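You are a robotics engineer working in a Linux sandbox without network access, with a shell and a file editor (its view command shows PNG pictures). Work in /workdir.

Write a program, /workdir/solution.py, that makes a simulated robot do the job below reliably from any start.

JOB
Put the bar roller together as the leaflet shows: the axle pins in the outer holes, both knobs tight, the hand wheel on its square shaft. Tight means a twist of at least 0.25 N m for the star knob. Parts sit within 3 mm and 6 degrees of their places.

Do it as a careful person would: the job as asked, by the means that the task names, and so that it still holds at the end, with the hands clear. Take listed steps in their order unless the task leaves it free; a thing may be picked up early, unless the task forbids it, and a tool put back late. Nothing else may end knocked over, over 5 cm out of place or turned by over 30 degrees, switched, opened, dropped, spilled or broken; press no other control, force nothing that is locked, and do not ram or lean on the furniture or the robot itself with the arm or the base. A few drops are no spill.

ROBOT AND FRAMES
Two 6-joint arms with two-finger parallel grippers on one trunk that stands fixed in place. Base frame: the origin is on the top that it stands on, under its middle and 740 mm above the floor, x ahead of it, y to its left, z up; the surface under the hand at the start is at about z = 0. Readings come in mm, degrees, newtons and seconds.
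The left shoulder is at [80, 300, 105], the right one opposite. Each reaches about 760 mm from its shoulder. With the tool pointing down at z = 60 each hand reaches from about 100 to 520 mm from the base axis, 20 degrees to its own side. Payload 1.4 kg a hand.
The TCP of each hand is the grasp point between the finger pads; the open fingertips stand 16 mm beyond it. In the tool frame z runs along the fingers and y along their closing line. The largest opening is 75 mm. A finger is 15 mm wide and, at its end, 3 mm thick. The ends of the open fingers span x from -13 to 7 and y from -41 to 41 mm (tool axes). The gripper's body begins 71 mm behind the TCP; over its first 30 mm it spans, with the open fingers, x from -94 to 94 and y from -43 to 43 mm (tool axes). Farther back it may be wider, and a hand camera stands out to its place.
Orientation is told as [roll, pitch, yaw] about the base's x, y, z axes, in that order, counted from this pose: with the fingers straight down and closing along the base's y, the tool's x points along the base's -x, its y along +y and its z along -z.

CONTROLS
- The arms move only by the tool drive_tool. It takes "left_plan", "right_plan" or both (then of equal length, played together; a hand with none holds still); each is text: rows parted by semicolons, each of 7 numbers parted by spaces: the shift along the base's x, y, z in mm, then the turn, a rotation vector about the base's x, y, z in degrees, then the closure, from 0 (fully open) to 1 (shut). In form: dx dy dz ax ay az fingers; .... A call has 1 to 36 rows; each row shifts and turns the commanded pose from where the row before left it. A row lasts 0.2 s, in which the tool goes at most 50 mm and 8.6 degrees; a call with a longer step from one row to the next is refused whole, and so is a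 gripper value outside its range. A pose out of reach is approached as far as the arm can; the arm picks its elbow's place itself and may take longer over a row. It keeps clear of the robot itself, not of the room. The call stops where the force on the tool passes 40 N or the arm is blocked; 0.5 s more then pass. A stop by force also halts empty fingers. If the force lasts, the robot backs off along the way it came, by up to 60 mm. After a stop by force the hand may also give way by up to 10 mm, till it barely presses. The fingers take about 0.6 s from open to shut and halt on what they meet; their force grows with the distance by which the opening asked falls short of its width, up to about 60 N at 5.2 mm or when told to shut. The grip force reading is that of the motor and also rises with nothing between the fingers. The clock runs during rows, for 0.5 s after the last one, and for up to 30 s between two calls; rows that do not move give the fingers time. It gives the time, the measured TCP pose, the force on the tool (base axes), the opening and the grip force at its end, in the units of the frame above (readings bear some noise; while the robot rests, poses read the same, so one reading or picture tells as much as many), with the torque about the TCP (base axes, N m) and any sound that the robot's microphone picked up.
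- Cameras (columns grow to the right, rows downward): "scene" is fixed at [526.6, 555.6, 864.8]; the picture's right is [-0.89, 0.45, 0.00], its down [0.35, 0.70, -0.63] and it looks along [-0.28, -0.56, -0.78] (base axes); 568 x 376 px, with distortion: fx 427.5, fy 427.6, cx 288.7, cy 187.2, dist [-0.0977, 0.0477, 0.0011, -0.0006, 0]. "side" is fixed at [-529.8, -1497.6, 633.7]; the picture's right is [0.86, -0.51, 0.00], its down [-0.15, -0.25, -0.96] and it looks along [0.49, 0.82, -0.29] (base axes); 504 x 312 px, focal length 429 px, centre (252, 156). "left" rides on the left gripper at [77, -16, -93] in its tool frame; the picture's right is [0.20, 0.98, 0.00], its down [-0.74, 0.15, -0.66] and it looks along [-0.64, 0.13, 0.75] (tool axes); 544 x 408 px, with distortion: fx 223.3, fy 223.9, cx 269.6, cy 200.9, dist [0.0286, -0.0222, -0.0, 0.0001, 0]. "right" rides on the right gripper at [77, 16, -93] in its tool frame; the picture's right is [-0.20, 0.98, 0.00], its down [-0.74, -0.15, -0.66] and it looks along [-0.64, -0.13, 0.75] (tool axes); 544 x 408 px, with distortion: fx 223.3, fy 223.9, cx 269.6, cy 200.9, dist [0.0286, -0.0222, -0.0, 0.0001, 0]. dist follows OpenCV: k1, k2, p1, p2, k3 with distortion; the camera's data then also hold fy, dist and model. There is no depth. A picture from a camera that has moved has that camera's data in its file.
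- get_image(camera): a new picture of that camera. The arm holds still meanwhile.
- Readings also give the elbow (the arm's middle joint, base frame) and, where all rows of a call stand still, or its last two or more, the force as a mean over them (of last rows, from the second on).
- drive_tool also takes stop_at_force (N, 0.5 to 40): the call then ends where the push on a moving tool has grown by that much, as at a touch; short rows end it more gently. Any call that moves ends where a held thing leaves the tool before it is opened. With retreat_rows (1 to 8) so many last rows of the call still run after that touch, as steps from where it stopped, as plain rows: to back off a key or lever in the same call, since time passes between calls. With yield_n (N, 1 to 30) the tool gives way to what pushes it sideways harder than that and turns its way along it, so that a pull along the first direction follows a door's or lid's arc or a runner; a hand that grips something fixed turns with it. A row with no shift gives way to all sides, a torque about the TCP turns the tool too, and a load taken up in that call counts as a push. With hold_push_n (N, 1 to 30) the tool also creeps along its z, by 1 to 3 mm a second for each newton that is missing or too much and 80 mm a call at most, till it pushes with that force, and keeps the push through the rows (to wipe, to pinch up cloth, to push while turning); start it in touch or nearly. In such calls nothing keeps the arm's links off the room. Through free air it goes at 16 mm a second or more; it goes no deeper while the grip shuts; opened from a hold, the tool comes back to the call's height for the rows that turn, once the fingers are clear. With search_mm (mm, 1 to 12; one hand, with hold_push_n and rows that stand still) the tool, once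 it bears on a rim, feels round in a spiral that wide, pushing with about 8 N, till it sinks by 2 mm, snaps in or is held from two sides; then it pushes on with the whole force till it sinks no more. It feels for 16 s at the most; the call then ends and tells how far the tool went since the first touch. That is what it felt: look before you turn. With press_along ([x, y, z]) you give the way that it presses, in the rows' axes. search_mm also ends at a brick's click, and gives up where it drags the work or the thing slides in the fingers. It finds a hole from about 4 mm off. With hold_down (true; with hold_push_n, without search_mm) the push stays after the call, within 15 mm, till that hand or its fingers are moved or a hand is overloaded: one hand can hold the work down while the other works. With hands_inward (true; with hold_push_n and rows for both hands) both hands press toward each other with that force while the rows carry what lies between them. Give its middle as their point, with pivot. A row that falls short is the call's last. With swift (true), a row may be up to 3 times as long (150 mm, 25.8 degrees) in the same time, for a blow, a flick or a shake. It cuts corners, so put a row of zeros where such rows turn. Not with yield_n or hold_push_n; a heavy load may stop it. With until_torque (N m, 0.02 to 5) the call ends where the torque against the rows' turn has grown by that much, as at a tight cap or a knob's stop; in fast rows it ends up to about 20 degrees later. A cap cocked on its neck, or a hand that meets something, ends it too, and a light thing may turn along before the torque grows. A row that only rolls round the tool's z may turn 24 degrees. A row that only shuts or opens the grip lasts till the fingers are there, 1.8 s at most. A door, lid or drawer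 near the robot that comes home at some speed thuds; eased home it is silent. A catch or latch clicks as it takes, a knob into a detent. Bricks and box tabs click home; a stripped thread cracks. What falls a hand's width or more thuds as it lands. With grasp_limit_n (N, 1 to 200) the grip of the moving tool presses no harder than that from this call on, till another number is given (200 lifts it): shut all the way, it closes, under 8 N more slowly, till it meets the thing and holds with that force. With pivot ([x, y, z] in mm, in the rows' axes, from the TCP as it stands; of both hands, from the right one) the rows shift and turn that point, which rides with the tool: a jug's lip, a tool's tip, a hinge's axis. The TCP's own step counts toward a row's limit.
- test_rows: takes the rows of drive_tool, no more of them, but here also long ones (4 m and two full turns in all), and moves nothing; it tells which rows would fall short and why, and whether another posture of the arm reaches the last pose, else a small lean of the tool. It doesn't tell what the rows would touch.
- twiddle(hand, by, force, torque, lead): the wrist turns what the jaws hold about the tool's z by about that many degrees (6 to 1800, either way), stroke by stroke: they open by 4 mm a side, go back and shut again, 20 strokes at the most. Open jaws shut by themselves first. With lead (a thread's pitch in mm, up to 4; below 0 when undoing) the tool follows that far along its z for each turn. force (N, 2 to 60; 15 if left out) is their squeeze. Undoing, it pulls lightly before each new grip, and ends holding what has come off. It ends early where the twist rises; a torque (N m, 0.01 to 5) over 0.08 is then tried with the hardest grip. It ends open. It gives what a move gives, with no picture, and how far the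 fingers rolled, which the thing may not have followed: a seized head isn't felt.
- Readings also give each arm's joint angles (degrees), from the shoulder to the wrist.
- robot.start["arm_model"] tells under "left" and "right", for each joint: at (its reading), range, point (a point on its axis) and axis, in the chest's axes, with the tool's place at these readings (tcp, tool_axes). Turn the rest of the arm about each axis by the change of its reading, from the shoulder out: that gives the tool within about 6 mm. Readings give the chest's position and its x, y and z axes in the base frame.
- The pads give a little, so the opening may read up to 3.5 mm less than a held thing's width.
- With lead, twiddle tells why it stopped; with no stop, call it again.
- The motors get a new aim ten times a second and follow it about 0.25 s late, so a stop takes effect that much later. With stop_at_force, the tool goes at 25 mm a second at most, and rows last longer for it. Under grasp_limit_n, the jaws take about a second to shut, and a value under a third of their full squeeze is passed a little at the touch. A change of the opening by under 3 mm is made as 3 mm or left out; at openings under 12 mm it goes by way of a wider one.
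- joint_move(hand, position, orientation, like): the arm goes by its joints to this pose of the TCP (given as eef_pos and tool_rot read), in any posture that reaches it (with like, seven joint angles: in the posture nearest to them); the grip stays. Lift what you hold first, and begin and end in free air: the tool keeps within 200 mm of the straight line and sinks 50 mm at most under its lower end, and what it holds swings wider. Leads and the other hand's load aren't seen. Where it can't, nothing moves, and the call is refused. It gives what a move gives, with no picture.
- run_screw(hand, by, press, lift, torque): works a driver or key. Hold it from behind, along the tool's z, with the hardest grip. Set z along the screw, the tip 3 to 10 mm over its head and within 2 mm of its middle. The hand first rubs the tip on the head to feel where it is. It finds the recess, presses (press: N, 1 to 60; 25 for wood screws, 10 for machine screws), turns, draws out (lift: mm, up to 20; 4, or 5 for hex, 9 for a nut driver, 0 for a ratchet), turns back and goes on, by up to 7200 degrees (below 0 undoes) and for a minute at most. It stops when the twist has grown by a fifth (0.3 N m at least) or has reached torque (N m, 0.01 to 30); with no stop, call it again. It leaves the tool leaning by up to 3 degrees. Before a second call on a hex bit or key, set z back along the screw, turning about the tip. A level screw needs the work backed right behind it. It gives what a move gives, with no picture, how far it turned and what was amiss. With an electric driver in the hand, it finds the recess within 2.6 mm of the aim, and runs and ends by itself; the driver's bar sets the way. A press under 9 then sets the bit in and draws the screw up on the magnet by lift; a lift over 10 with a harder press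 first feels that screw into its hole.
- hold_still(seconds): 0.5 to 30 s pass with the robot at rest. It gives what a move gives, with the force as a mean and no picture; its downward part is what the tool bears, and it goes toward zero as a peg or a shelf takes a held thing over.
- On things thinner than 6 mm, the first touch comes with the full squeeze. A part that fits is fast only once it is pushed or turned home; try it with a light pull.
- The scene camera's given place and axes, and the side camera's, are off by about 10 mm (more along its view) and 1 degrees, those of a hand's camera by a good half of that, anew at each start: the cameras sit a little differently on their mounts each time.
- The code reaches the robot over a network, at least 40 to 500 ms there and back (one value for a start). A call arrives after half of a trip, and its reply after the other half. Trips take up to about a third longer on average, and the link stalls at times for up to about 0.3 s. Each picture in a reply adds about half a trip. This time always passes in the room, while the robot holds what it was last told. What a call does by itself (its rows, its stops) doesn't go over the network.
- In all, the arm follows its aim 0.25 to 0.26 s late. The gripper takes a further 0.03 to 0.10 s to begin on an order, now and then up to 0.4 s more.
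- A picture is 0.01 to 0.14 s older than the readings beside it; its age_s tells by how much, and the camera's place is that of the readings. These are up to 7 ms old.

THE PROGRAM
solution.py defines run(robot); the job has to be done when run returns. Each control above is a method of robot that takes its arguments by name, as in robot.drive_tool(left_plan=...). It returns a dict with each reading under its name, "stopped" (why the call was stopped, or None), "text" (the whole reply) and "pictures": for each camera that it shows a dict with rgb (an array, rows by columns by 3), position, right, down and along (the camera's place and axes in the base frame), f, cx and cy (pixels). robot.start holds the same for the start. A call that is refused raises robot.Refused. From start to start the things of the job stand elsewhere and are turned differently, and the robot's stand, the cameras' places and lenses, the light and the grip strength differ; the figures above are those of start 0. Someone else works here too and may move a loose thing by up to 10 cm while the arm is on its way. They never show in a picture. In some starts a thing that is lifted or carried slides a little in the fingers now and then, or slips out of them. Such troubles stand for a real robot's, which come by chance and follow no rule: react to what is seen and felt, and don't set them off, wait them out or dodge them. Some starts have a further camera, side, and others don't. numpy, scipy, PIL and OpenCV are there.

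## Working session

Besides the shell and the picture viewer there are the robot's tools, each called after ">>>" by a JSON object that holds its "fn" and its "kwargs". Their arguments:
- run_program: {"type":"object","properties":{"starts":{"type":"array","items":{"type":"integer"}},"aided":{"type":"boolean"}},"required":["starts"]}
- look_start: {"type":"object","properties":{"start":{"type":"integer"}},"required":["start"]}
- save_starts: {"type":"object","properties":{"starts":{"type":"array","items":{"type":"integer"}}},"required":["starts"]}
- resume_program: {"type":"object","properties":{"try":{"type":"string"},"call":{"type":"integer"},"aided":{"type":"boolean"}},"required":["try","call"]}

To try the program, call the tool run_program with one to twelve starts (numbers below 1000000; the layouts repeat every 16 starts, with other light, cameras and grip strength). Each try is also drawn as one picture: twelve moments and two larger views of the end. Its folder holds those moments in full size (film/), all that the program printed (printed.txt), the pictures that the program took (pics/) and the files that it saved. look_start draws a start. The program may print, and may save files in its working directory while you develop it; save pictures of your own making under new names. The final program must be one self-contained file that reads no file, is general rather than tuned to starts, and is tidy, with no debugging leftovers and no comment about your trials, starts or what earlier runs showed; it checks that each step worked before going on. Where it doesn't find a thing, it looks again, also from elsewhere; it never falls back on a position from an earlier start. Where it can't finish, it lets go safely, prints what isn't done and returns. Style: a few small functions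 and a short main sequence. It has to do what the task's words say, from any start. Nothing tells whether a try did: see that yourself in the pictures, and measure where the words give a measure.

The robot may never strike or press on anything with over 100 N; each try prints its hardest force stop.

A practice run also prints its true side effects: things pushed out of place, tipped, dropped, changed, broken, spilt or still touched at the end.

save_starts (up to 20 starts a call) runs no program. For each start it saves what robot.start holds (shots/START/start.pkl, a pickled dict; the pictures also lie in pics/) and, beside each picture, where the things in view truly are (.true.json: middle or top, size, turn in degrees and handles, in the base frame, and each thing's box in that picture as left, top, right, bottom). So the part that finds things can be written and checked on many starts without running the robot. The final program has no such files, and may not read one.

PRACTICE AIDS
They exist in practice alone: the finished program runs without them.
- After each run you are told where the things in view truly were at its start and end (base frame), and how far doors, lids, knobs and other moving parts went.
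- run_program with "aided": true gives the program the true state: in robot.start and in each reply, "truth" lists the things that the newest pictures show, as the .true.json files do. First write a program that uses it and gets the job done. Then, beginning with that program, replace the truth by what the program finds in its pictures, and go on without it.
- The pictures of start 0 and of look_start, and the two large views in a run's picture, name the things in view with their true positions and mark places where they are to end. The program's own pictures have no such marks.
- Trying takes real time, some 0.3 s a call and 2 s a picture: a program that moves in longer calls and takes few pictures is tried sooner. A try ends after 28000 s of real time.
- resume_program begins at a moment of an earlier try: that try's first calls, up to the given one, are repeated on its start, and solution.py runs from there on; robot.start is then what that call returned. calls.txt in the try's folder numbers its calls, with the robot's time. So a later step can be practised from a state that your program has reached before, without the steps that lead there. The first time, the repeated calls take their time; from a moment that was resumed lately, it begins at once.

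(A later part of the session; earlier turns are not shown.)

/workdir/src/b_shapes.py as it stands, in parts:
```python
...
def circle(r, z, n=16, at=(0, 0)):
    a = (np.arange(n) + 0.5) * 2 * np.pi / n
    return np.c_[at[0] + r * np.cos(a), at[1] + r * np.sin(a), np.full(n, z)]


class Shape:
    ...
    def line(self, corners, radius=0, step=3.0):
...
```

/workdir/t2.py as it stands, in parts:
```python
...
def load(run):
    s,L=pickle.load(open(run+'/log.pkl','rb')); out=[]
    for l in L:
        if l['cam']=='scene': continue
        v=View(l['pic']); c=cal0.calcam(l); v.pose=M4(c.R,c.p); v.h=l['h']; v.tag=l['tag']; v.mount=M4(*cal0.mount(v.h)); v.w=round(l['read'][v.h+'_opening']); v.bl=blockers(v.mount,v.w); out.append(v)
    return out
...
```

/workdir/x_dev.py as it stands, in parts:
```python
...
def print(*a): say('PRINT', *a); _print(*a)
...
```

```bash
cd /workdir && cat > t30.py <<'EOF'
import pickle,numpy as np,cv2,sys
np.set_printoptions(precision=2,suppress=True,linewidth=200)
img=np.full((900,1500,3),255,np.uint8)
for si,t in enumerate(('024_start0','024_start4')):
  O=pickle.load(open(f'runs/{t}/fr.pkl','rb'))
  for pi,post in enumerate((25,-5)):
    for sp,rest in ((12,0),(2.5,0),(12,3),(1,0)):
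        o=[x for x in O if x[:3]==(post,sp,rest)]; before,d,aim0,aim,q=[np.degrees([x[k] for x in o]) for k in range(3,8)]
        e=aim-q; w=np.sign(d); out=[]
        for j in range(6):
            A=np.c_[np.ones(len(w)),w[:,j]]; c=np.linalg.lstsq(A,e[:,j],rcond=None)[0]; out.append('%5.2f %4.2f ±%.2f'%(*c,(e[:,j]-A@c).std()))
        print(t[4:],post,sp,rest,' | '.join(out))
    if pi==0:
      for k,j in enumerate((1,2,3)):
        o=[x for x in O if x[0]==post]; aim,q=[np.degrees([x[m][j] for x in o]) for m in (6,7)]; y0=75+150*(k+3*si); m=q.mean()
        for i in range(1,len(o)):
            cv2.line(img,(12*i-12,int(y0-35*(aim[i-1]-m))),(12*i,int(y0-35*(aim[i]-m))),(255,180,180)); cv2.line(img,(12*i-12,int(y0-35*(q[i-1]-m))),(12*i,int(y0-35*(q[i]-m))),(0,0,0)); cv2.circle(img,(12*i,int(y0-35*(aim[i]-q[i]))),2,(0,0,255),-1)
        cv2.line(img,(0,y0),(1500,y0),(0,200,0))
cv2.imwrite('v/m.png',img)
EOF
python3 t30.py
```

```text
start0 25 12 0 -0.05 0.16 ±0.11 | -0.09 0.73 ±0.13 | -0.03 0.46 ±0.19 | -0.03 0.36 ±0.17 |  0.00 0.43 ±0.15 | -0.02 0.23 ±0.13
start0 25 2.5 0 -0.05 0.15 ±0.11 | -0.11 0.73 ±0.13 |  0.05 0.36 ±0.21 | -0.03 0.35 ±0.21 | -0.02 0.44 ±0.14 | -0.01 0.28 ±0.14
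start0 25 12 3  0.08 0.15 ±0.12 | -0.12 0.71 ±0.18 |  0.02 0.42 ±0.36 | -0.09 0.34 ±0.21 |  0.02 0.44 ±0.12 |  0.09 0.27 ±0.13
start0 25 1 0  0.08 0.17 ±0.15 | -0.28 0.63 ±0.18 |  0.14 0.27 ±0.28 | -0.13 0.31 ±0.20 |  0.03 0.49 ±0.15 |  0.07 0.26 ±0.15
start0 -5 12 0 -0.04 0.23 ±0.11 | -0.08 0.59 ±0.19 | -0.08 0.54 ±0.19 | -0.02 0.39 ±0.14 | -0.02 0.41 ±0.13 | -0.06 0.29 ±0.15
start0 -5 2.5 0  0.05 0.18 ±0.15 |  0.01 0.53 ±0.13 | -0.18 0.44 ±0.13 |  0.03 0.42 ±0.14 | -0.01 0.38 ±0.14 |  0.04 0.26 ±0.18
start0 -5 12 3  0.05 0.17 ±0.10 | -0.10 0.57 ±0.18 |  0.03 0.51 ±0.16 | -0.14 0.36 ±0.14 |  0.05 0.46 ±0.15 |  0.09 0.38 ±0.14
start0 -5 1 0  0.11 0.18 ±0.13 | -0.07 0.48 ±0.18 | -0.00 0.44 ±0.14 |  0.01 0.41 ±0.16 | -0.04 0.40 ±0.17 |  0.09 0.28 ±0.19
start4 25 12 0  0.06 0.16 ±0.09 | -0.06 0.72 ±0.14 | -0.14 0.42 ±0.29 | -0.03 0.39 ±0.24 |  0.07 0.41 ±0.14 |  0.13 0.28 ±0.13
start4 25 2.5 0  0.00 0.16 ±0.10 | -0.06 0.69 ±0.17 | -0.12 0.45 ±0.30 |  0.04 0.50 ±0.17 | -0.00 0.39 ±0.11 |  0.01 0.40 ±0.14
start4 25 12 3 -0.01 0.16 ±0.10 | -0.03 0.72 ±0.16 | -0.21 0.41 ±0.29 |  0.05 0.43 ±0.18 | -0.03 0.39 ±0.11 |  0.03 0.29 ±0.12
start4 25 1 0  0.11 0.20 ±0.12 | -0.07 0.70 ±0.18 | -0.13 0.17 ±0.23 |  0.03 0.39 ±0.26 |  0.07 0.44 ±0.15 |  0.12 0.30 ±0.11
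start4 -5 12 0 -0.03 0.20 ±0.11 | -0.06 0.49 ±0.19 | -0.14 0.52 ±0.17 | -0.00 0.49 ±0.14 |  0.01 0.36 ±0.12 | -0.01 0.30 ±0.14
start4 -5 2.5 0 -0.02 0.15 ±0.12 |  0.07 0.52 ±0.12 | -0.16 0.48 ±0.12 | -0.04 0.46 ±0.12 |  0.03 0.38 ±0.11 | -0.01 0.32 ±0.13
start4 -5 12 3 -0.05 0.18 ±0.12 |  0.08 0.51 ±0.19 | -0.12 0.50 ±0.18 | -0.10 0.48 ±0.14 |  0.03 0.43 ±0.12 | -0.01 0.42 ±0.12
start4 -5 1 0 -0.09 0.15 ±0.15 |  0.17 0.54 ±0.16 | -0.27 0.42 ±0.17 | -0.07 0.49 ±0.13 | -0.07 0.40 ±0.12 | -0.14 0.28 ±0.14
```

View /workdir/v/m.png

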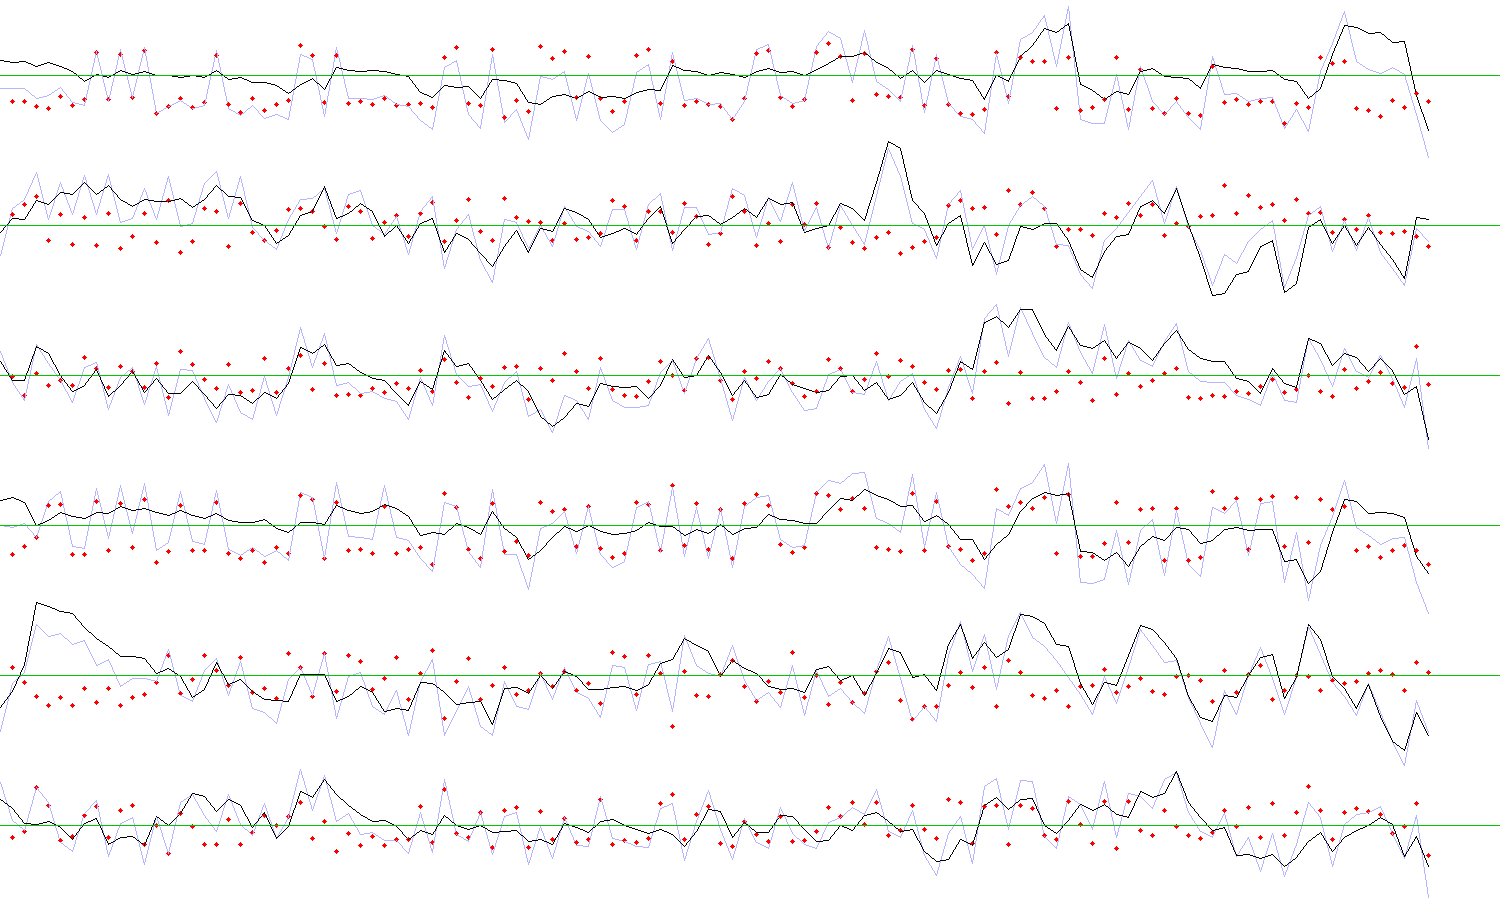

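```bash
cd /workdir; wc src/*; cat build.py; cat src/a_head.py src/b_shapes.py src/c_view.py
```

```text
  153   794  5935 src/a_head.py
  194  1208  8962 src/b_shapes.py
  157  1125  9038 src/c_view.py
   65   358  2843 src/d_belief.py
  166   928  8439 src/e_arm.py
  133   859  6714 src/f_find.py
  118   818  6211 src/g_room.py
  130  1006  7083 src/h_plan.py
  342  1755 14634 src/i_work.py
   27    90   898 src/z_main.py
 1485  8941 70757 total
import glob,sys
def source(extra=()):
    return ''.join(open(f).read() for f in sorted(glob.glob('/workdir/src/*.py')))+''.join('\n'+open(f).read() for f in extra)
if __name__=='__main__':
    open('/workdir/solution.py','w').write(source(sys.argv[1:]).rstrip()+'\n')
"""Assembles the bar roller: pins, idle rollers, drive roller, cover, knobs, hand wheel.

Lengths are in mm. A pose is a 4x4 matrix; a part's frame has its origin under its foot, z up.
Each arm calibrates itself on the machine's base with its hand camera. Parts are found by
colour, measured by fitting their edges, and measured again in the hand before they are set in.
"""
from collections import namedtuple
from contextlib import suppress
from functools import cache, cached_property
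from itertools import product

import cv2
import numpy as np
from scipy.linalg import block_diag
from scipy.ndimage import gaussian_filter1d
from scipy.spatial import ConvexHull, KDTree
from scipy.spatial.transform import Rotation

inv, norm, rad = np.linalg.inv, np.linalg.norm, np.radians
X, Y, Z = np.eye(3)
dice = np.random.default_rng(0)


class Trouble(Exception):
    """A step did not work."""


# ---------------------------------------------------------------- poses

def turn(axis, angle):
    """Pose(s) turned by angle (radians, may be an array) about axis 0, 1 or 2."""
    c, s = np.cos(angle), np.sin(angle)
    out = np.zeros(np.shape(angle) + (4, 4))
    i, j = (axis + 1) % 3, (axis + 2) % 3
    out[..., axis, axis] = out[..., 3, 3] = 1
    out[..., i, i], out[..., i, j], out[..., j, i], out[..., j, j] = c, -s, s, c
    return out


def shift(x=0.0, y=0.0, z=0.0):
    out = np.eye(4)
    out[:3, 3] = x, y, z
    return out


def pose_of(step):
    """Pose from a shift and a rotation vector."""
    out = shift(*step[:3])
    out[:3, :3] = cv2.Rodrigues(np.array(step[3:], float))[0]
    return out


def step_of(pose):
    return np.r_[pose[:3, 3], Rotation.from_matrix(pose[:3, :3]).as_rotvec()]


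def steps_along(poses):
    """Shifts and rotation vectors (degrees), in the base's axes, from each pose to the next."""
    turns = Rotation.from_matrix(poses[1:, :3, :3] @ poses[:-1, :3, :3].transpose(0, 2, 1))
    return np.c_[np.diff(poses[:, :3, 3], axis=0), turns.as_rotvec(degrees=True)]


def carry(pose, points):
    """Points under a pose; under several poses, one set of points for each."""
    moved = np.asarray(points, float) @ np.swapaxes(pose[..., :3, :3], -1, -2)
    return moved + (pose[:3, 3] if pose.ndim == 2 else pose[..., None, :3, 3])


def unit(v):
    return v / (norm(v, axis=-1, keepdims=True) + 1e-12)


def wrap(angle, period=2 * np.pi):
    return (angle + period / 2) % period - period / 2


def yaw_of(pose):
    return np.arctan2(pose[1, 0], pose[0, 0])


def lean_of(pose):
    """Degrees between a pose's z and the vertical."""
    return np.degrees(np.arccos(np.clip(pose[2, 2], -1, 1)))


def spread(*sigmas):
    """Covariance from three deviations in mm and three in degrees."""
    return np.diag(np.r_[sigmas[:3], rad(sigmas[3:])] ** 2)


def slopes(function, at, h=1e-4):
    """Value and Jacobian of a vector function."""
    value = function(at)
    return value, np.array([(function(at + d) - value) / h for d in h * np.eye(len(at))]).T


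DOWN = turn(1, np.pi)


class Chain:
    """Closed-form kinematics of one arm, from the robot's own arm model."""

    def __init__(self, start, hand):
        model, used = start["arm_model"][hand], [0, 1, 3, 4, 5, 6]
        q = rad(model["at"])[used]
        point = np.array(model["point"])[used] + [0, 0, start["chest position"][2]]
        axis = np.array(model["axis"])[used]
        tcp = np.array(model["tcp"]) + [0, 0, start["chest position"][2]]
        self.low, self.high = rad(model["range"])[used].T
        self.sign = np.sign(axis[0, 2])
        self.foot = np.array([*point[0, :2], point[1, 2]])
        self.shoulder = norm(point[1, :2] - point[0, :2])
        self.upper, self.fore = norm(point[2] - point[1]), norm(point[3] - point[2])
        self.bend = np.arccos((point[3] - point[2])[2] / self.fore) - q[1] - q[2]
        wrist = point[4] + axis[4] * (axis[4] @ (point[5] - point[4]))
        self.neck = norm(wrist - point[3])
        self.tip = DOWN @ shift(*(np.array(model["tool_axes"]) @ (tcp - wrist)))

    def links(self, q):
        """Frames of the upper arm, forearm, wrist and tool for joint angles (..., 6)."""
        q = np.moveaxis(np.asarray(q), -1, 0)
        upper = shift(*self.foot) @ turn(2, self.sign * q[0]) @ shift(self.shoulder) @ turn(1, q[1])
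        fore = upper @ shift(z=self.upper) @ turn(1, q[2] + self.bend)
        wrist = fore @ shift(z=self.fore) @ turn(1, q[3] - self.bend - np.pi) @ shift(z=-self.neck)
        tool = wrist @ turn(0, self.sign * (np.pi / 2 - q[4])) @ turn(2, -self.sign * q[5])
        return upper, fore, wrist, tool @ self.tip

    def tool(self, q):
        return self.links(q)[3]

    def joints(self, tool):
        """Joint angles for tool pose(s); NaN where out of reach."""
        wrist = tool @ inv(self.tip)
        d = wrist[..., :3, 3] - self.foot
        azimuth = np.arctan2(d[..., 1], d[..., 0])
        m = turn(2, -azimuth) @ wrist
        pitch = np.arctan2(m[..., 0, 2], m[..., 2, 2])
        side = -np.arcsin(np.clip(m[..., 1, 2], -1, 1))
        roll = np.arctan2(m[..., 1, 0], m[..., 1, 1])
        r = np.hypot(d[..., 0], d[..., 1]) - self.shoulder + self.neck * np.sin(pitch)
        z = d[..., 2] + self.neck * np.cos(pitch)
        cosine = (r * r + z * z - self.upper ** 2 - self.fore ** 2) / (2 * self.upper * self.fore)
        elbow = np.arccos(np.where(np.abs(cosine) < 1, cosine, np.nan))
        lift = np.arctan2(r, z) - np.arctan2(self.fore * np.sin(elbow), self.upper + self.fore * cosine)
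        return np.stack([self.sign * azimuth, lift, elbow - self.bend,
                         wrap(np.pi + pitch - lift - elbow + self.bend),
                         np.pi / 2 - self.sign * side, -self.sign * roll], -1)

    def margin(self, q):
        """Degrees to the nearest joint limit; negative where out of reach."""
        return np.degrees(np.nan_to_num(np.minimum(q - self.low, self.high - q), nan=-1).min(-1))



# ---------------------------------------------------------------- shapes

RED, YELLOW, BLUE, GREY, WOOD, DARK, WHITE = range(7)
ANY, HOLE = 0, 1


def circle(r, z, n=16, at=(0, 0)):
    a = (np.arange(n) + 0.5) * 2 * np.pi / n
    return np.c_[at[0] + r * np.cos(a), at[1] + r * np.sin(a), np.full(n, z)]


class Shape:
    """Convex solids, for occlusion and clearance, and edge samples, for fitting.

    An edge sample holds a point, its tangent, a radius and a kind. With a radius it stands for
    the outline of a round bar, on the side given by the radius' sign.
    """

    def __init__(self):
        self.solids, self.holes, self.edges = [], [], np.zeros((0, 8))

    def solid(self, corners, colour):
        corners = np.array(corners, float)
        planes = np.unique(ConvexHull(corners).equations.round(5), axis=0)
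        self.solids.append((corners, planes, colour))
        return self

    def line(self, corners, radius=0, step=3.0):
        corners = np.array(corners, float)
        for a, b in zip(corners, corners[1:]):
            n = max(1, int(norm(b - a) / step + 0.37))
            points = a + (np.arange(n)[:, None] + 0.5) / n * (b - a)
            for r in {radius, -radius}:
                self.edges = np.r_[self.edges, np.c_[points, np.tile([*unit(b - a), r, ANY], (n, 1))]]
        return self

    def ring(self, r, z, at=(0, 0), radius=0, kind=ANY):
        points = circle(r, z, max(20, int(2.1 * r + 0.37)), at)
        tangents = unit(np.cross(Z, points - [*at, z]))
        for side in {radius, -radius}:
            self.edges = np.r_[self.edges, np.c_[points, tangents, np.tile([side, kind], (len(points), 1))]]
        return self

    def hole(self, r, z, at=(0, 0)):
        self.holes.append((r, z, at))
        return self.ring(r, z, at, kind=HOLE)

    def bar(self, r, z0, z1, colour, at=(0, 0), rims=(0, 1)):
        for k in rims:
            self.ring(r, (z0, z1)[k], at)
        self.line([[*at, z0], [*at, z1]], radius=r, step=2.0)
        return self.solid(np.r_[circle(r, z0, at=at), circle(r, z1, at=at)], colour)

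    def box(self, x0, x1, y0, y1, z0, z1, colour, rims=(0, 1), step=4.0):
        outline = [(x0, y0), (x1, y0), (x1, y1), (x0, y1), (x0, y0)]
        for k in rims:
            self.line([(*p, (z0, z1)[k]) for p in outline], step=step)
        for p in outline[:4] if 0 in rims else ():
            self.line([(*p, z0), (*p, z1)], step=step)
        return self.solid([(*p, z) for p in outline[:4] for z in (z0, z1)], colour)

    @cached_property
    def skin(self):
        """Points all over the surface, at most about 8 mm apart."""
        points = [corners for corners, _, _ in self.solids]
        for corners, _, _ in self.solids:
            for a, b, c in corners[ConvexHull(corners).simplices]:
                n = int(max(norm(b - a), norm(c - a), norm(c - b)) / 7) + 1
                i, j = np.triu_indices(n + 1)
                points.append(a + np.outer(i, b - c) / n + np.outer(j, c - a) / n)
        points = np.concatenate(points)
        return points[np.unique(np.rint(points / 6), axis=0, return_index=True)[1]]

    def holds(self, points, grow, colour=None):
        """Which points (own frame) lie in a solid (of that colour), grown by so much."""
        return np.any([(points @ p[:, :3].T + p[:, 3]).max(-1) < grow
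                       for _, p, c in self.solids if colour in (None, c)], 0)

    def hides(self, points, eye, grow):
        """Which points (own frame) lie behind a solid, grown by so much, as seen from eye."""
        hidden = np.zeros(len(points), bool)
        for _, planes, _ in self.solids:
            height = points @ planes[:, :3].T + planes[:, 3] - grow
            climb = (eye - points) @ planes[:, :3].T
            t = -height / np.where(np.abs(climb) < 1e-9, 1e-9, climb)
            enter, leave = np.where(climb < 0, t, 0).max(1), np.where(climb < 0, 1, t).min(1)
            hidden |= np.maximum(enter, 0) < np.minimum(leave, 1)
        return hidden

    def outline(self, eye):
        """Points, tangents and kinds of the edge samples that are in sight from eye."""
        points, tangents, r, kind = self.edges[:, :3], self.edges[:, 3:6], self.edges[:, 6:7], self.edges[:, 7]
        across = np.cross(tangents, eye - points)
        ratio = np.clip(np.abs(r) / (norm(across, axis=1, keepdims=True) + 1e-9), 0, 1)
        points = points + r * np.sqrt(1 - ratio ** 2) * unit(across) \
            + np.abs(r) * ratio * unit(np.cross(across, tangents))
        seen = ~self.hides(points, eye, -0.25)
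        return points[seen], tangents[seen], kind[seen]


PIN_HOLES, DRIVE_HOLE, STUDS = [(0, 66), (0, -66)], (52, 0), [(56, 76), (56, -76)]


def square(half, z):
    return circle(half * 2 ** 0.5, z, 4)[[0, 1, 2, 3, 0]]


def base_shape():
    shape = Shape().box(-26.1, 78.1, -96.1, 96.1, 11, 28, BLUE, rims=(1,)).box(-30, 82, -125, 125, 1.2, 11, BLUE)
    for at in (*PIN_HOLES, (0, 40), (0, -40), DRIVE_HOLE):
        shape.hole(6.3, 28, at)
    for at in STUDS:
        shape.bar(8.9, 28, 60, GREY, at).bar(3.9, 60, 74, GREY, at, rims=()).ring(2.9, 75.6, at)
    return shape


def pin_shape():
    shape = Shape().bar(5.95, 2.5, 65.5, GREY, rims=(0,)).ring(4.2, 68).ring(4.2, 0)
    return shape.solid(np.r_[circle(4.2, 0), circle(5.9, 2.5), circle(5.9, 65.5), circle(4.2, 68)], GREY)


def spool(shape, z, colour):
    return shape.bar(21.9, z, z + 6, colour).bar(19.4, z + 8, z + 22, colour).bar(21.9, z + 24, z + 30, colour) \
        .solid(np.r_[circle(19.4, z + 6), circle(19.4, z + 24)], colour)


def drive_shape():
    shape = spool(Shape().bar(5.9, 1.5, 15, GREY, rims=(0,)), 15, YELLOW).bar(7.45, 45, 81, GREY)
    shape.box(-4.8, 4.8, -4.8, 4.8, 81, 98, GREY, rims=(0,), step=1.5).line(square(3.5, 101), step=1.2)
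    return shape.solid(np.r_[square(4.8, 98), square(3.5, 101)], GREY)


def cover_shape():
    shape = Shape().box(-18, 72, -94, 94, 0, 8, GREY, rims=(1,)).box(8.4, 21.4, -20.5, 20.5, 8, 29.5, DARK, step=2.5)
    for at in (*PIN_HOLES, (0, 40), (0, -40)):
        shape.hole(6.75, 8, at)
    return shape.hole(8.25, 8, DRIVE_HOLE).hole(4.7, 8, STUDS[0]).hole(4.7, 8, STUDS[1])


def knob_shape():
    a = rad(np.arange(-24, 337, 6))
    star = (16.95 + 2.2 * np.cos(5 * a))[:, None] * np.c_[np.cos(a), np.sin(a), 0 * a]
    shape = Shape().bar(9.5, 0, 10.4, YELLOW, rims=(0,)).line(star + 22 * Z).line(star + 10.4 * Z)
    for k in range(0, 60, 12):
        shape.solid([p + z * Z for p in (*star[k:k + 9], 0 * Z) for z in (10.4, 22)], RED)
    return shape.solid(np.r_[circle(14.7, 10.4), circle(14.7, 22)], RED)


def wheel_shape():
    shape = Shape().ring(58, 18, radius=6.45).bar(14, 0, 22, YELLOW).line(square(5.4, 22), step=1.5)
    section = circle(1, 0, 8)[:, [0, 2, 1]]
    for k in range(4):
        ends = carry(turn(2, k * np.pi / 2), [(0, 14, 13.2), (0, 52, 17.5)])
        shape.line(ends, radius=4, step=2)
        shape.solid((ends[:, None] + carry(turn(2, k * np.pi / 2), 4 * section)).reshape(-1, 3), YELLOW)
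    for k in range(20):
        ends = [carry(turn(2, (k + j) * np.pi / 10), 6.3 * section + [58, 0, 18]) for j in (0, 1)]
        shape.solid(np.concatenate(ends), YELLOW)
    return shape


def leaflet_shape():
    sheet = [(0, -210, 2), (0, 210, 2), (149, 210, 261), (149, -210, 261)]
    shape = Shape().line(sheet + sheet[:1], step=8).box(20, 36, -165, -105, 40, 48, YELLOW, rims=())
    for colour, profile in ((WHITE, [(0, 0), (0, 2), (50, 89), (50, 0)]),
                            (GREY, [(50, 0), (50, 89), (149, 261), (193, 0)])):
        shape.solid([(x, y, z) for x, z in profile for y in (-210, 210)], colour)
    return shape


@cache
def gripper_shape(opening):
    """The gripper in the tool frame."""
    profile = [(14.7, -5.5, 2.45, 2), (7, -12.3, 4.05, 2), (-1, -19, 5.5, 2), (-10, -25, 6.8, 3),
               (-25, -35.4, 12.6, 8), (-42, -52, 19.8, 18), (-58, -100, 29, 38), (-72, -100, 29, 38)]
    shape = Shape().box(-96, 8, -45, 45, -92, -66, DARK, rims=())
    for side in (1, -1):
        inner = side * opening / 2
        levels = [[(5.75, inner + side * thick, z), (far, inner, z), (5.75, inner, z), (far, inner + side * flare, z)]
                  for z, far, thick, flare in profile]
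        shape.line([level[0] for level in levels[:6]], step=1.5).line([level[1] for level in levels[:5]], step=1.5)
        shape.line([levels[0][k] for k in (1, 2, 0)], step=0.7)
        for low, high in zip(levels, levels[1:]):
            shape.solid(low + high, DARK)
    return shape


CAMERA = Shape().bar(16, -122, -88, DARK, (80, 18)).box(0, 68, -8, 24, -128, -100, DARK)
SHAPES = {"base": base_shape(), "leaflet": leaflet_shape(), "pin": pin_shape(), "cover": cover_shape(),
          "block": Shape().box(-90, 90, -30, 30, 0, 22, WOOD, rims=(1,)).hole(7, 22, (45, 0)),
          "idle roller": spool(Shape(), 0, GREY).hole(6.4, 30), "drive roller": drive_shape(),
          "knob": knob_shape(), "wheel": wheel_shape()}


# ---------------------------------------------------------------- pictures

class View:
    """One picture with its lens. Poses given to its methods are in the camera's frame.

    A blocker is a shape that may hide things, its pose, and the margin to leave round it.
    """

    def __init__(self, picture):
        self.arm = self.q = self.gripper = None
        self.rgb = np.asarray(picture["rgb"])
        self.size = np.array(self.rgb.shape[1::-1])
        self.focal = np.array([picture["f"], picture.get("fy", picture["f"])])
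        self.middle = np.array([picture["cx"], picture["cy"]])
        self.dist = np.array(picture.get("dist", np.zeros(5)), float)
        self.told = shift(*picture["position"])
        axes = np.array([picture["right"], picture["down"], picture["along"]]).T
        self.told[:3, :3] = Rotation.from_matrix(axes).as_matrix()

    @cached_property
    def light(self):
        return cv2.GaussianBlur((self.rgb.astype(np.float32) / 255) ** 2.2, (0, 0), 0.6)

    @cached_property
    def grain(self):
        """Strength and doubled angle of the edge at each pixel, as a 2-vector."""
        tone = np.log(cv2.GaussianBlur(self.light, (0, 0), 0.8) + 0.01)
        tone = 2.5 * tone - 1.5 * tone.mean(2, keepdims=True)
        gy, gx = np.gradient(tone, axis=(0, 1))
        doubled = np.dstack([(gx * gx - gy * gy).mean(2), (2 * gx * gy).mean(2)])
        return doubled / ((gx * gx + gy * gy).mean(2, keepdims=True) + 0.06 ** 2)

    @cached_property
    def tone(self):
        """Log brightness, and the log ratios of red and of blue to green."""
        r, g, b = np.moveaxis(np.log(cv2.GaussianBlur(self.rgb.astype(np.float32), (0, 0), 1) + 4), 2, 0)
        return np.dstack([(r + g + b) / 3, r - g, b - g])

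    @cached_property
    def colours(self):
        """How much each pixel is of each colour, judged against the table's tone in this camera."""
        bright, red, blue = np.moveaxis(self.tone - self.arm.table_tone, 2, 0)
        over = lambda value, low, high: np.clip((value - low) / (high - low), 0, 1)
        grey = over(blue - red, 0.1, 0.2) * over(blue - red, 0.75, 0.55)
        dark = over(cv2.morphologyEx(bright, cv2.MORPH_BLACKHAT, np.ones((25, 25))), 0.3, 0.7)
        return np.float32([over(red + 0.4 * blue, 0.2, 0.4), over(-blue - red, 0.15, 0.35), over(blue - red, 0.5, 0.75),
                          grey, over(red - blue, 0.05, 0.15) * over(red - blue, 0.55, 0.4), dark,
                          over(blue - red, 0.05, 0.13)])

    def shadow(self, blockers):
        """1 where the picture is free of the blockers, else 0."""
        free = np.ones(self.rgb.shape[:2], np.uint8)
        for shape, pose, _ in blockers:
            for corners, _, _ in shape.solids:
                spots = carry(pose, corners)
                if (spots[:, 2] > 5).sum() > 2:
                    cv2.fillConvexPoly(free, cv2.convexHull(self.pixels(spots[spots[:, 2] > 5]).astype(np.int32)), 0)
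        return cv2.erode(free, np.ones((5, 5))).astype(np.float32)

    def pixels(self, points):
        k1, k2, p1, p2, k3 = self.dist
        x, y = np.moveaxis(points[..., :2] / np.maximum(points[..., 2:], 1), -1, 0)
        r2 = np.minimum(x * x + y * y, 3)
        gain = 1 + r2 * (k1 + r2 * (k2 + r2 * k3))
        return np.stack([x * gain + 2 * p1 * x * y + p2 * r2, y * gain + 2 * p2 * x * y + p1 * r2], -1) \
            * self.focal + self.middle

    def inside(self, pixels, border=4):
        return ((pixels > border) & (pixels < self.size - 1 - border)).all(-1)

    def samples(self, shape, pose, blockers):
        """The shape's edge samples in sight: points, pixels, normals, and for holes which side is out."""
        points, tangents, kind = shape.outline(inv(pose)[:3, 3])
        spots = carry(pose, points)
        seen = self.inside(self.pixels(spots)) & (spots[:, 2] > 20)
        for other, place, grow in blockers:
            seen[seen] = ~other.hides(carry(inv(place), spots[seen]), inv(place)[:3, 3], grow)
        points, tangents, pixels = points[seen], tangents[seen], self.pixels(spots[seen])
        along = unit(self.pixels(carry(pose, points + 0.1 * tangents)) - pixels)
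        normals = np.c_[along[:, 1], -along[:, 0]]
        outward = self.pixels(carry(pose, points + 0.1 * np.cross(tangents, Z))) - pixels
        return points, pixels, normals, np.sign((outward * normals).sum(1)) * (kind[seen] == HOLE)

    def steps(self, pixels, normals, outward, reach):
        """Offsets and strengths of the steps in colour met along each normal."""
        s = np.arange(-reach - 3, reach + 3.1, 0.5)
        profile = 0
        for k in (-1, 0, 1):
            grid = (pixels + k * normals[:, ::-1] * [1, -1])[:, None] + s[:, None] * normals[:, None]
            profile = profile + lookup(self.light, grid, cv2.BORDER_REPLICATE) / 3
        slope = gaussian_filter1d(profile, 1.2, axis=1, order=1, mode="nearest")
        chroma = slope - slope.sum(2, keepdims=True) * profile / (profile.sum(2, keepdims=True) + 1e-4)
        step = np.where(outward[:, None], slope.mean(2) * outward[:, None],
                        np.hypot(slope.mean(2), 1.5 * norm(chroma, axis=2)))
        before, top, after = step[:, :-2], step[:, 1:-1], step[:, 2:]
        peak = (top > before) & (top >= after) & (np.abs(s[1:-1]) <= reach)
        offsets = s[1:-1] + 0.25 * (before - after) / np.minimum(before - 2 * top + after, -1e-9)
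        contrast = top / (profile.mean(2)[:, 1:-1] + 0.004) ** 0.6
        return offsets, np.where(peak, np.clip((contrast - 0.008) / 0.03, 0, 1) + np.clip(contrast, 0, 0.3), 0)

    def rough(self, points, normals, pose, doubt):
        """Of the poses that the doubt allows, the one that lays most samples along edges."""
        points, (nx, ny) = points[::len(points) // 100 + 1], normals[::len(points) // 100 + 1].T
        doubled = np.c_[nx * nx - ny * ny, 2 * nx * ny]
        moves = slopes(lambda d: self.pixels(carry(pose @ pose_of(d), points)).ravel(), np.zeros(6))[1]
        metric, prior = moves.T @ moves / len(points), inv(doubt)
        scatter = np.sqrt(np.trace(metric @ doubt))
        tries, scope = np.zeros((1, 6)), 2 * doubt
        for blur in (6, 4, 3, 2, 1.3):
            if blur > scatter:
                continue
            count = 1000 if len(tries) > 1 else int(np.clip(100 * scatter ** 2 / blur, 500, 8000))
            tries = np.r_[tries, tries[dice.integers(len(tries), size=count)]
                          + dice.normal(size=(count, 6)) @ np.linalg.cholesky(scope).T]
            turned = points @ Rotation.from_rotvec(tries[:, 3:]).as_matrix().transpose(0, 2, 1)
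            grain = lookup(cv2.GaussianBlur(self.grain, (0, 0), blur) * np.hypot(1, blur / 1.5),
                           self.pixels(carry(pose, turned + tries[:, None, :3])))
            score = (grain * doubled).sum(2).mean(1) - 0.006 * ((tries @ prior) * tries).sum(1)
            tries, scope = tries[np.argsort(-score)[:25]], inv(prior + metric / (0.7 * blur) ** 2)
        return pose @ pose_of(tries[0])

    def fit(self, shape, expected, doubt, blockers=()):
        """Fits a shape's edges, given its expected pose and the covariance of that (own frame).

        Returns a Fit, or None if too little of the shape is in sight.
        """
        prior, pose = inv(doubt), expected
        for reach, widths in ((0, ()), (5, (2.5, 1.8, 1.3, 1)), (3, (1.2, 0.8, 0.6, 0.6))):
            points, pixels, normals, outward = self.samples(shape, pose, blockers)
            if len(points) < 12:
                return None
            if not reach:
                pose = self.rough(points, normals, pose, doubt)
                continue
            offsets, strength = self.steps(pixels, normals, outward, reach)
            across = lambda p: ((self.pixels(carry(p, points)) - pixels) * normals).sum(1)
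            jacobian = slopes(lambda d: across(pose @ pose_of(d)), np.zeros(6))[1]
            for width in np.repeat(widths, 2):
                miss = offsets - across(pose)[:, None]
                pull = strength * np.exp(-0.5 * (miss / width) ** 2)
                weight, miss = np.minimum(pull.max(1), 1), miss[np.arange(len(points)), pull.argmax(1)]
                information = jacobian.T @ (weight[:, None] * jacobian)
                gradient = jacobian.T @ (weight * miss) - prior @ step_of(inv(expected) @ pose)
                pose = pose @ pose_of(np.linalg.solve(information + prior, gradient))
        away = step_of(inv(expected) @ pose)
        return Fit(pose, information, prior @ away, np.sqrt(away @ prior @ away), weight.mean(), len(points))


# A fitted pose, the picture's information on it and pull away from the expected pose, how many
# deviations lie between the two, the share of edge samples that agree, and their number.
Fit = namedtuple("Fit", "pose information pull surprise support count")


def lookup(image, pixels, border=cv2.BORDER_CONSTANT):
    return cv2.remap(image, np.clip(pixels, -99, 9999).astype(np.float32), None, cv2.INTER_LINEAR, borderMode=border)
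```

```bash
cd /workdir; cat src/d_belief.py src/e_arm.py
```

```text
# ---------------------------------------------------------------- what is known

FIT_ERROR = spread(0.12, 0.12, 0.12, 0.06, 0.06, 0.06)


class Belief:
    """The arms' errors and the things' poses as one Gaussian, in blocks of six numbers."""

    def __init__(self):
        self.mean, self.cov = np.zeros(0), np.zeros((0, 0))

    def block(self, doubt):
        self.mean, self.cov = np.r_[self.mean, np.zeros(6)], block_diag(self.cov, doubt)
        return slice(len(self.mean) - 6, len(self.mean))

    def fade(self, block, keep, doubt):
        """Keeps only a share of what is known of a block."""
        self.mean[block] *= keep
        self.cov[block] *= keep
        self.cov[:, block] *= keep
        self.cov[block, block] += (1 - keep ** 2) * doubt

    def doubt(self, pose):
        """Covariance of a pose that is a function of the state, in its own frame."""
        back = inv(pose(self.mean))
        jacobian = slopes(lambda x: step_of(back @ pose(x)), self.mean)[1]
        return jacobian @ self.cov @ jacobian.T + FIT_ERROR

    def learn(self, pose, fit):
        """Takes in a fit of a pose that is a function of the state (iterated Kalman update)."""
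        back, state = inv(fit.pose), self.mean
        for _ in range(2):
            miss, jacobian = slopes(lambda x: step_of(back @ pose(x)), state)
            doubt = jacobian @ self.cov @ jacobian.T + FIT_ERROR
            gain = self.cov @ jacobian.T @ inv(np.eye(6) + fit.information @ doubt)
            state = self.mean + gain @ (fit.pull - fit.information @ (miss + jacobian @ (self.mean - state)))
        cov = self.cov - gain @ fit.information @ jacobian @ self.cov
        self.mean, self.cov = state, (cov + cov.T) / 2


class Thing:
    """A thing whose pose is known relative to the table, to another thing or to a hand."""

    def __init__(self, belief, kind):
        self.belief, self.kind, self.shape = belief, kind, SHAPES.get(kind)
        self.block, self.known, self.home = belief.block(np.zeros((6, 6))), False, False
        self.parent = self.pivot = self.offset = None

    def put(self, pose, doubt, parent=None, pivot=None):
        """Sets the pose anew; the doubt is in the parent's axes, about the pivot or the thing's origin."""
        self.pivot = shift(*(pose[:3, 3] if pivot is None else pivot))
        self.parent, self.offset, self.known = parent, inv(self.pivot) @ pose, True
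        self.belief.fade(self.block, 0, doubt)

    def lose(self):
        """Leaves only the last pose, as a hint."""
        self.put(self.pose(), np.zeros((6, 6)))
        self.known = self.home = False

    def pose(self, state=None):
        state = self.belief.mean if state is None else state
        own = self.pivot @ pose_of(state[self.block]) @ self.offset
        return self.parent.pose(state) @ own if self.parent else own


# ---------------------------------------------------------------- arms

ZEROS = np.eye(6) * rad(1.5) ** 2
PLAY = np.diag(rad([0.12, 0.12, 0.12, 0.15, 0.15, 0.12]) ** 2)
DRAG = rad([0.15, 0.7, 0.5, 0.45, 0.4, 0.25])


class Arm:
    """One arm: its readings, its calibration and its moves."""

    def __init__(self, robot, belief, hand):
        self.robot, self.belief, self.hand = robot, belief, hand
        self.chain = Chain(robot.start, hand)
        self.error = belief.block(ZEROS)
        self.play = belief.block(PLAY)
        self.mount_error = belief.block(spread(5, 5, 5, 0.4, 0.4, 0.4))
        self.reply, self.table_tone = robot.start, None
        self.q = self.aim = self.goal = self.played = self.chain.joints(self.told())
        self.sag, self.drag = np.zeros(6), DRAG
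        self.closure, self.hover = 0.0, 0.0
        self.task = self.load = self.hold = self.width = None
        self.mishaps = []
        self.mount = inv(self.told()) @ View(robot.start["pictures"][hand]).told

    def told(self):
        """The tool's pose as the robot last read it."""
        pose = shift(*self.reply[self.hand + "_eef_pos"])
        pose[:3, :3] = Rotation.from_euler("xyz", self.reply[self.hand + "_tool_rot"], degrees=True).as_matrix()
        return pose @ DOWN

    def pose(self, state=None, q=None):
        """The tool's true pose, now or at the joint readings q."""
        state = self.belief.mean if state is None else state
        return self.chain.tool((self.q if q is None else q) + state[self.error] + state[self.play])

    def lens(self, state=None):
        """The camera's true pose in the tool frame."""
        state = self.belief.mean if state is None else state
        return self.mount @ pose_of(state[self.mount_error])

    def note(self, q):
        """Turns to another posture; the farther it is from the last, the less the old play counts."""
        self.belief.fade(self.play, np.exp(-norm(q - self.played) / rad(25)), PLAY)
        self.played = q

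    @property
    def opening(self):
        return self.reply[self.hand + "_opening"]

    def joints(self, tool):
        """The joint readings at which the tool truly has this pose (or these poses)."""
        return self.chain.joints(tool) - self.belief.mean[self.error] - self.belief.mean[self.play]

    def order(self, control, **arguments):
        """Moves the arm by one of the robot's controls, and takes in the readings."""
        try:
            self.reply = getattr(self.robot, control)(**arguments)
        except self.robot.Refused as refusal:
            raise Trouble(f"the robot refused a move: {refusal}") from None
        self.q = self.chain.joints(self.told())
        self.note(self.q)

    def rows(self, path, speed):
        """Rows that carry the command through these joint angles, at so many mm a row."""
        poses = [self.chain.tool(self.aim)]
        for a, b in zip([self.aim, *path], path):
            fine = steps_along(self.chain.tool(np.linspace(a, b, 11)))
            count = 10 * max(norm(fine[:, :3], axis=1).max() / speed, norm(fine[:, 3:], axis=1).max() / 7.5)
            poses += list(self.chain.tool(np.linspace(a, b, int(count) + 2)[1:]))
        return steps_along(np.array(poses))

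    def plan(self, rows):
        return {self.hand + "_plan": ";".join(" ".join(f"{v:.4f}" for v in (*row, self.closure)) for row in rows)}

    def permits(self, tools):
        """Whether the robot, which keeps clear of itself, lets the tool go through these poses with some room."""
        q = self.joints(tools) + rad([0, 0, 1.2, 0, 0, 0])
        rows = steps_along(self.chain.tool(np.r_[np.linspace(self.aim, q[0] - rad([0, 10, 0, 0, 0, 0]), 8), q]))
        return "would fall short" not in self.robot.test_rows(**self.plan(rows))["text"]

    def drive(self, path, speed=35, rest=0, **options):
        """Sends the command through these joint angles. Tells whether a rising torque ended the move."""
        rows, stopped = np.r_[self.rows(path, speed), np.zeros((rest, 6))], None
        for first in range(0, len(rows), 36):
            self.order("drive_tool", **self.plan(rows[first:first + 36]), **options)
            stopped = self.reply["stopped"] or "out of reach" in self.reply["text"] and "it can go no farther"
            if stopped:
                break
        self.aim = self.q if stopped or norm(path[-1] - self.q) > rad(9) else path[-1]
        if self.load and self.opening < self.width - 5:
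            part, self.load, self.sag = self.load, None, np.zeros(6)
            part.lose()
            raise Trouble(f"the {part.kind} slipped out of the fingers")
        if stopped and "torque" not in stopped:
            self.sag, self.hover = np.zeros(6), max(self.hover, self.pose()[2, 3] + 25)
            raise Trouble(f"the {self.hand} arm was stopped: {stopped}")
        return bool(stopped)

    def rebase(self):
        """In free air: makes sure that the robot's command is where this program takes it to be."""
        pose = self.chain.tool(self.aim)
        angles = Rotation.from_matrix((pose @ DOWN)[:3, :3]).as_euler("xyz", degrees=True)
        self.order("joint_move", hand=self.hand, position=pose[:3, 3].tolist(), orientation=angles.tolist())

    def grip(self, opening):
        before, self.closure = self.closure, float(np.clip(1 - opening / 75, 0, 1))
        if self.closure != before:
            self.drive([self.aim])

    def glide(self, goal, speed=12, learn=True, **options):
        """Moves the tool along a straight line, leading each joint by its sag and its friction."""
        before, here = self.q, self.pose()
        step = step_of(inv(here) @ goal)
        parts = np.linspace(0, 1, int(norm(step[:3]) / 15 + norm(step[3:]) / rad(12)) + 2)
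        path = self.joints(np.array([here @ pose_of(part * step) for part in parts]))
        if not np.isfinite(path).all():
            raise Trouble("a pose is out of reach")
        moving, way = np.abs(path[-1] - before) > rad(0.02), np.sign(np.diff(path, axis=0))
        aims = np.where(moving, path[1:] + self.sag + way * self.drag, self.aim)
        stopped = self.drive(list(np.clip(aims, self.chain.low + 0.005, self.chain.high - 0.005)), speed, **options)
        if learn and not stopped:
            miss = np.clip(path[-1] - self.q, -0.02, 0.02) * moving
            self.sag = np.clip(self.sag + 0.35 * miss, -rad(2), rad(2))
            self.drag = np.clip(self.drag + 0.12 * miss * way[-1], 0.4 * DRAG, 2 * DRAG)
        return stopped

    def back_off(self):
        """Lifts the tool straight to the height from which it came down."""
        if self.pose()[2, 3] < self.hover - 5:
            self.glide(shift(z=self.hover - self.pose()[2, 3]) @ self.pose(), learn=bool(self.load))

    def settle(self, goal, point=(0, 0, 0), within=0.5):
        """Glides until a point of the tool is where the goal puts it; its height counts less."""
        for attempt in range(8):
            miss = carry(self.pose(), point) - carry(goal, point)
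            off = max(norm(miss[:2]), abs(miss[2]) / 4, 50 * norm(step_of(inv(goal) @ self.pose())[3:]))
            if off < within * (1 + attempt / 10):
                return
            self.glide(goal)
        if off > within + 3:
            raise Trouble(f"the {self.hand} hand does not get to its place")

    def view(self, picture):
        view = View(picture)
        view.arm, view.q = self, self.chain.joints(view.told @ inv(self.mount))
        view.gripper = gripper_shape(round(self.opening))
        self.note(view.q)
        return view

    def look(self):
        self.belief.fade(self.error, 0.9999, ZEROS)
        return self.view(self.robot.get_image(camera=self.hand)["pictures"][self.hand])

    def learn_camera(self, views):
        """Learns the camera's place from the fingers in these pictures, and the table's colour."""
        fingers, tones = lambda x: inv(self.lens(x)), []
        for view in views:
            fit = view.fit(view.gripper, fingers(self.belief.mean), self.belief.doubt(fingers))
            if fit and fit.support > 0.55 and fit.surprise < 5:
                self.belief.learn(fingers, fit)
            pixels = view.pixels(carry(inv(view.told), GRID[48:170:4, 90:420:4]))
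            column, row = pixels[view.inside(pixels) & (pixels[..., 1] < 140)].astype(int).T
            tones.append(view.tone[row, column])
        self.table_tone = np.median(np.concatenate(tones), 0)
```

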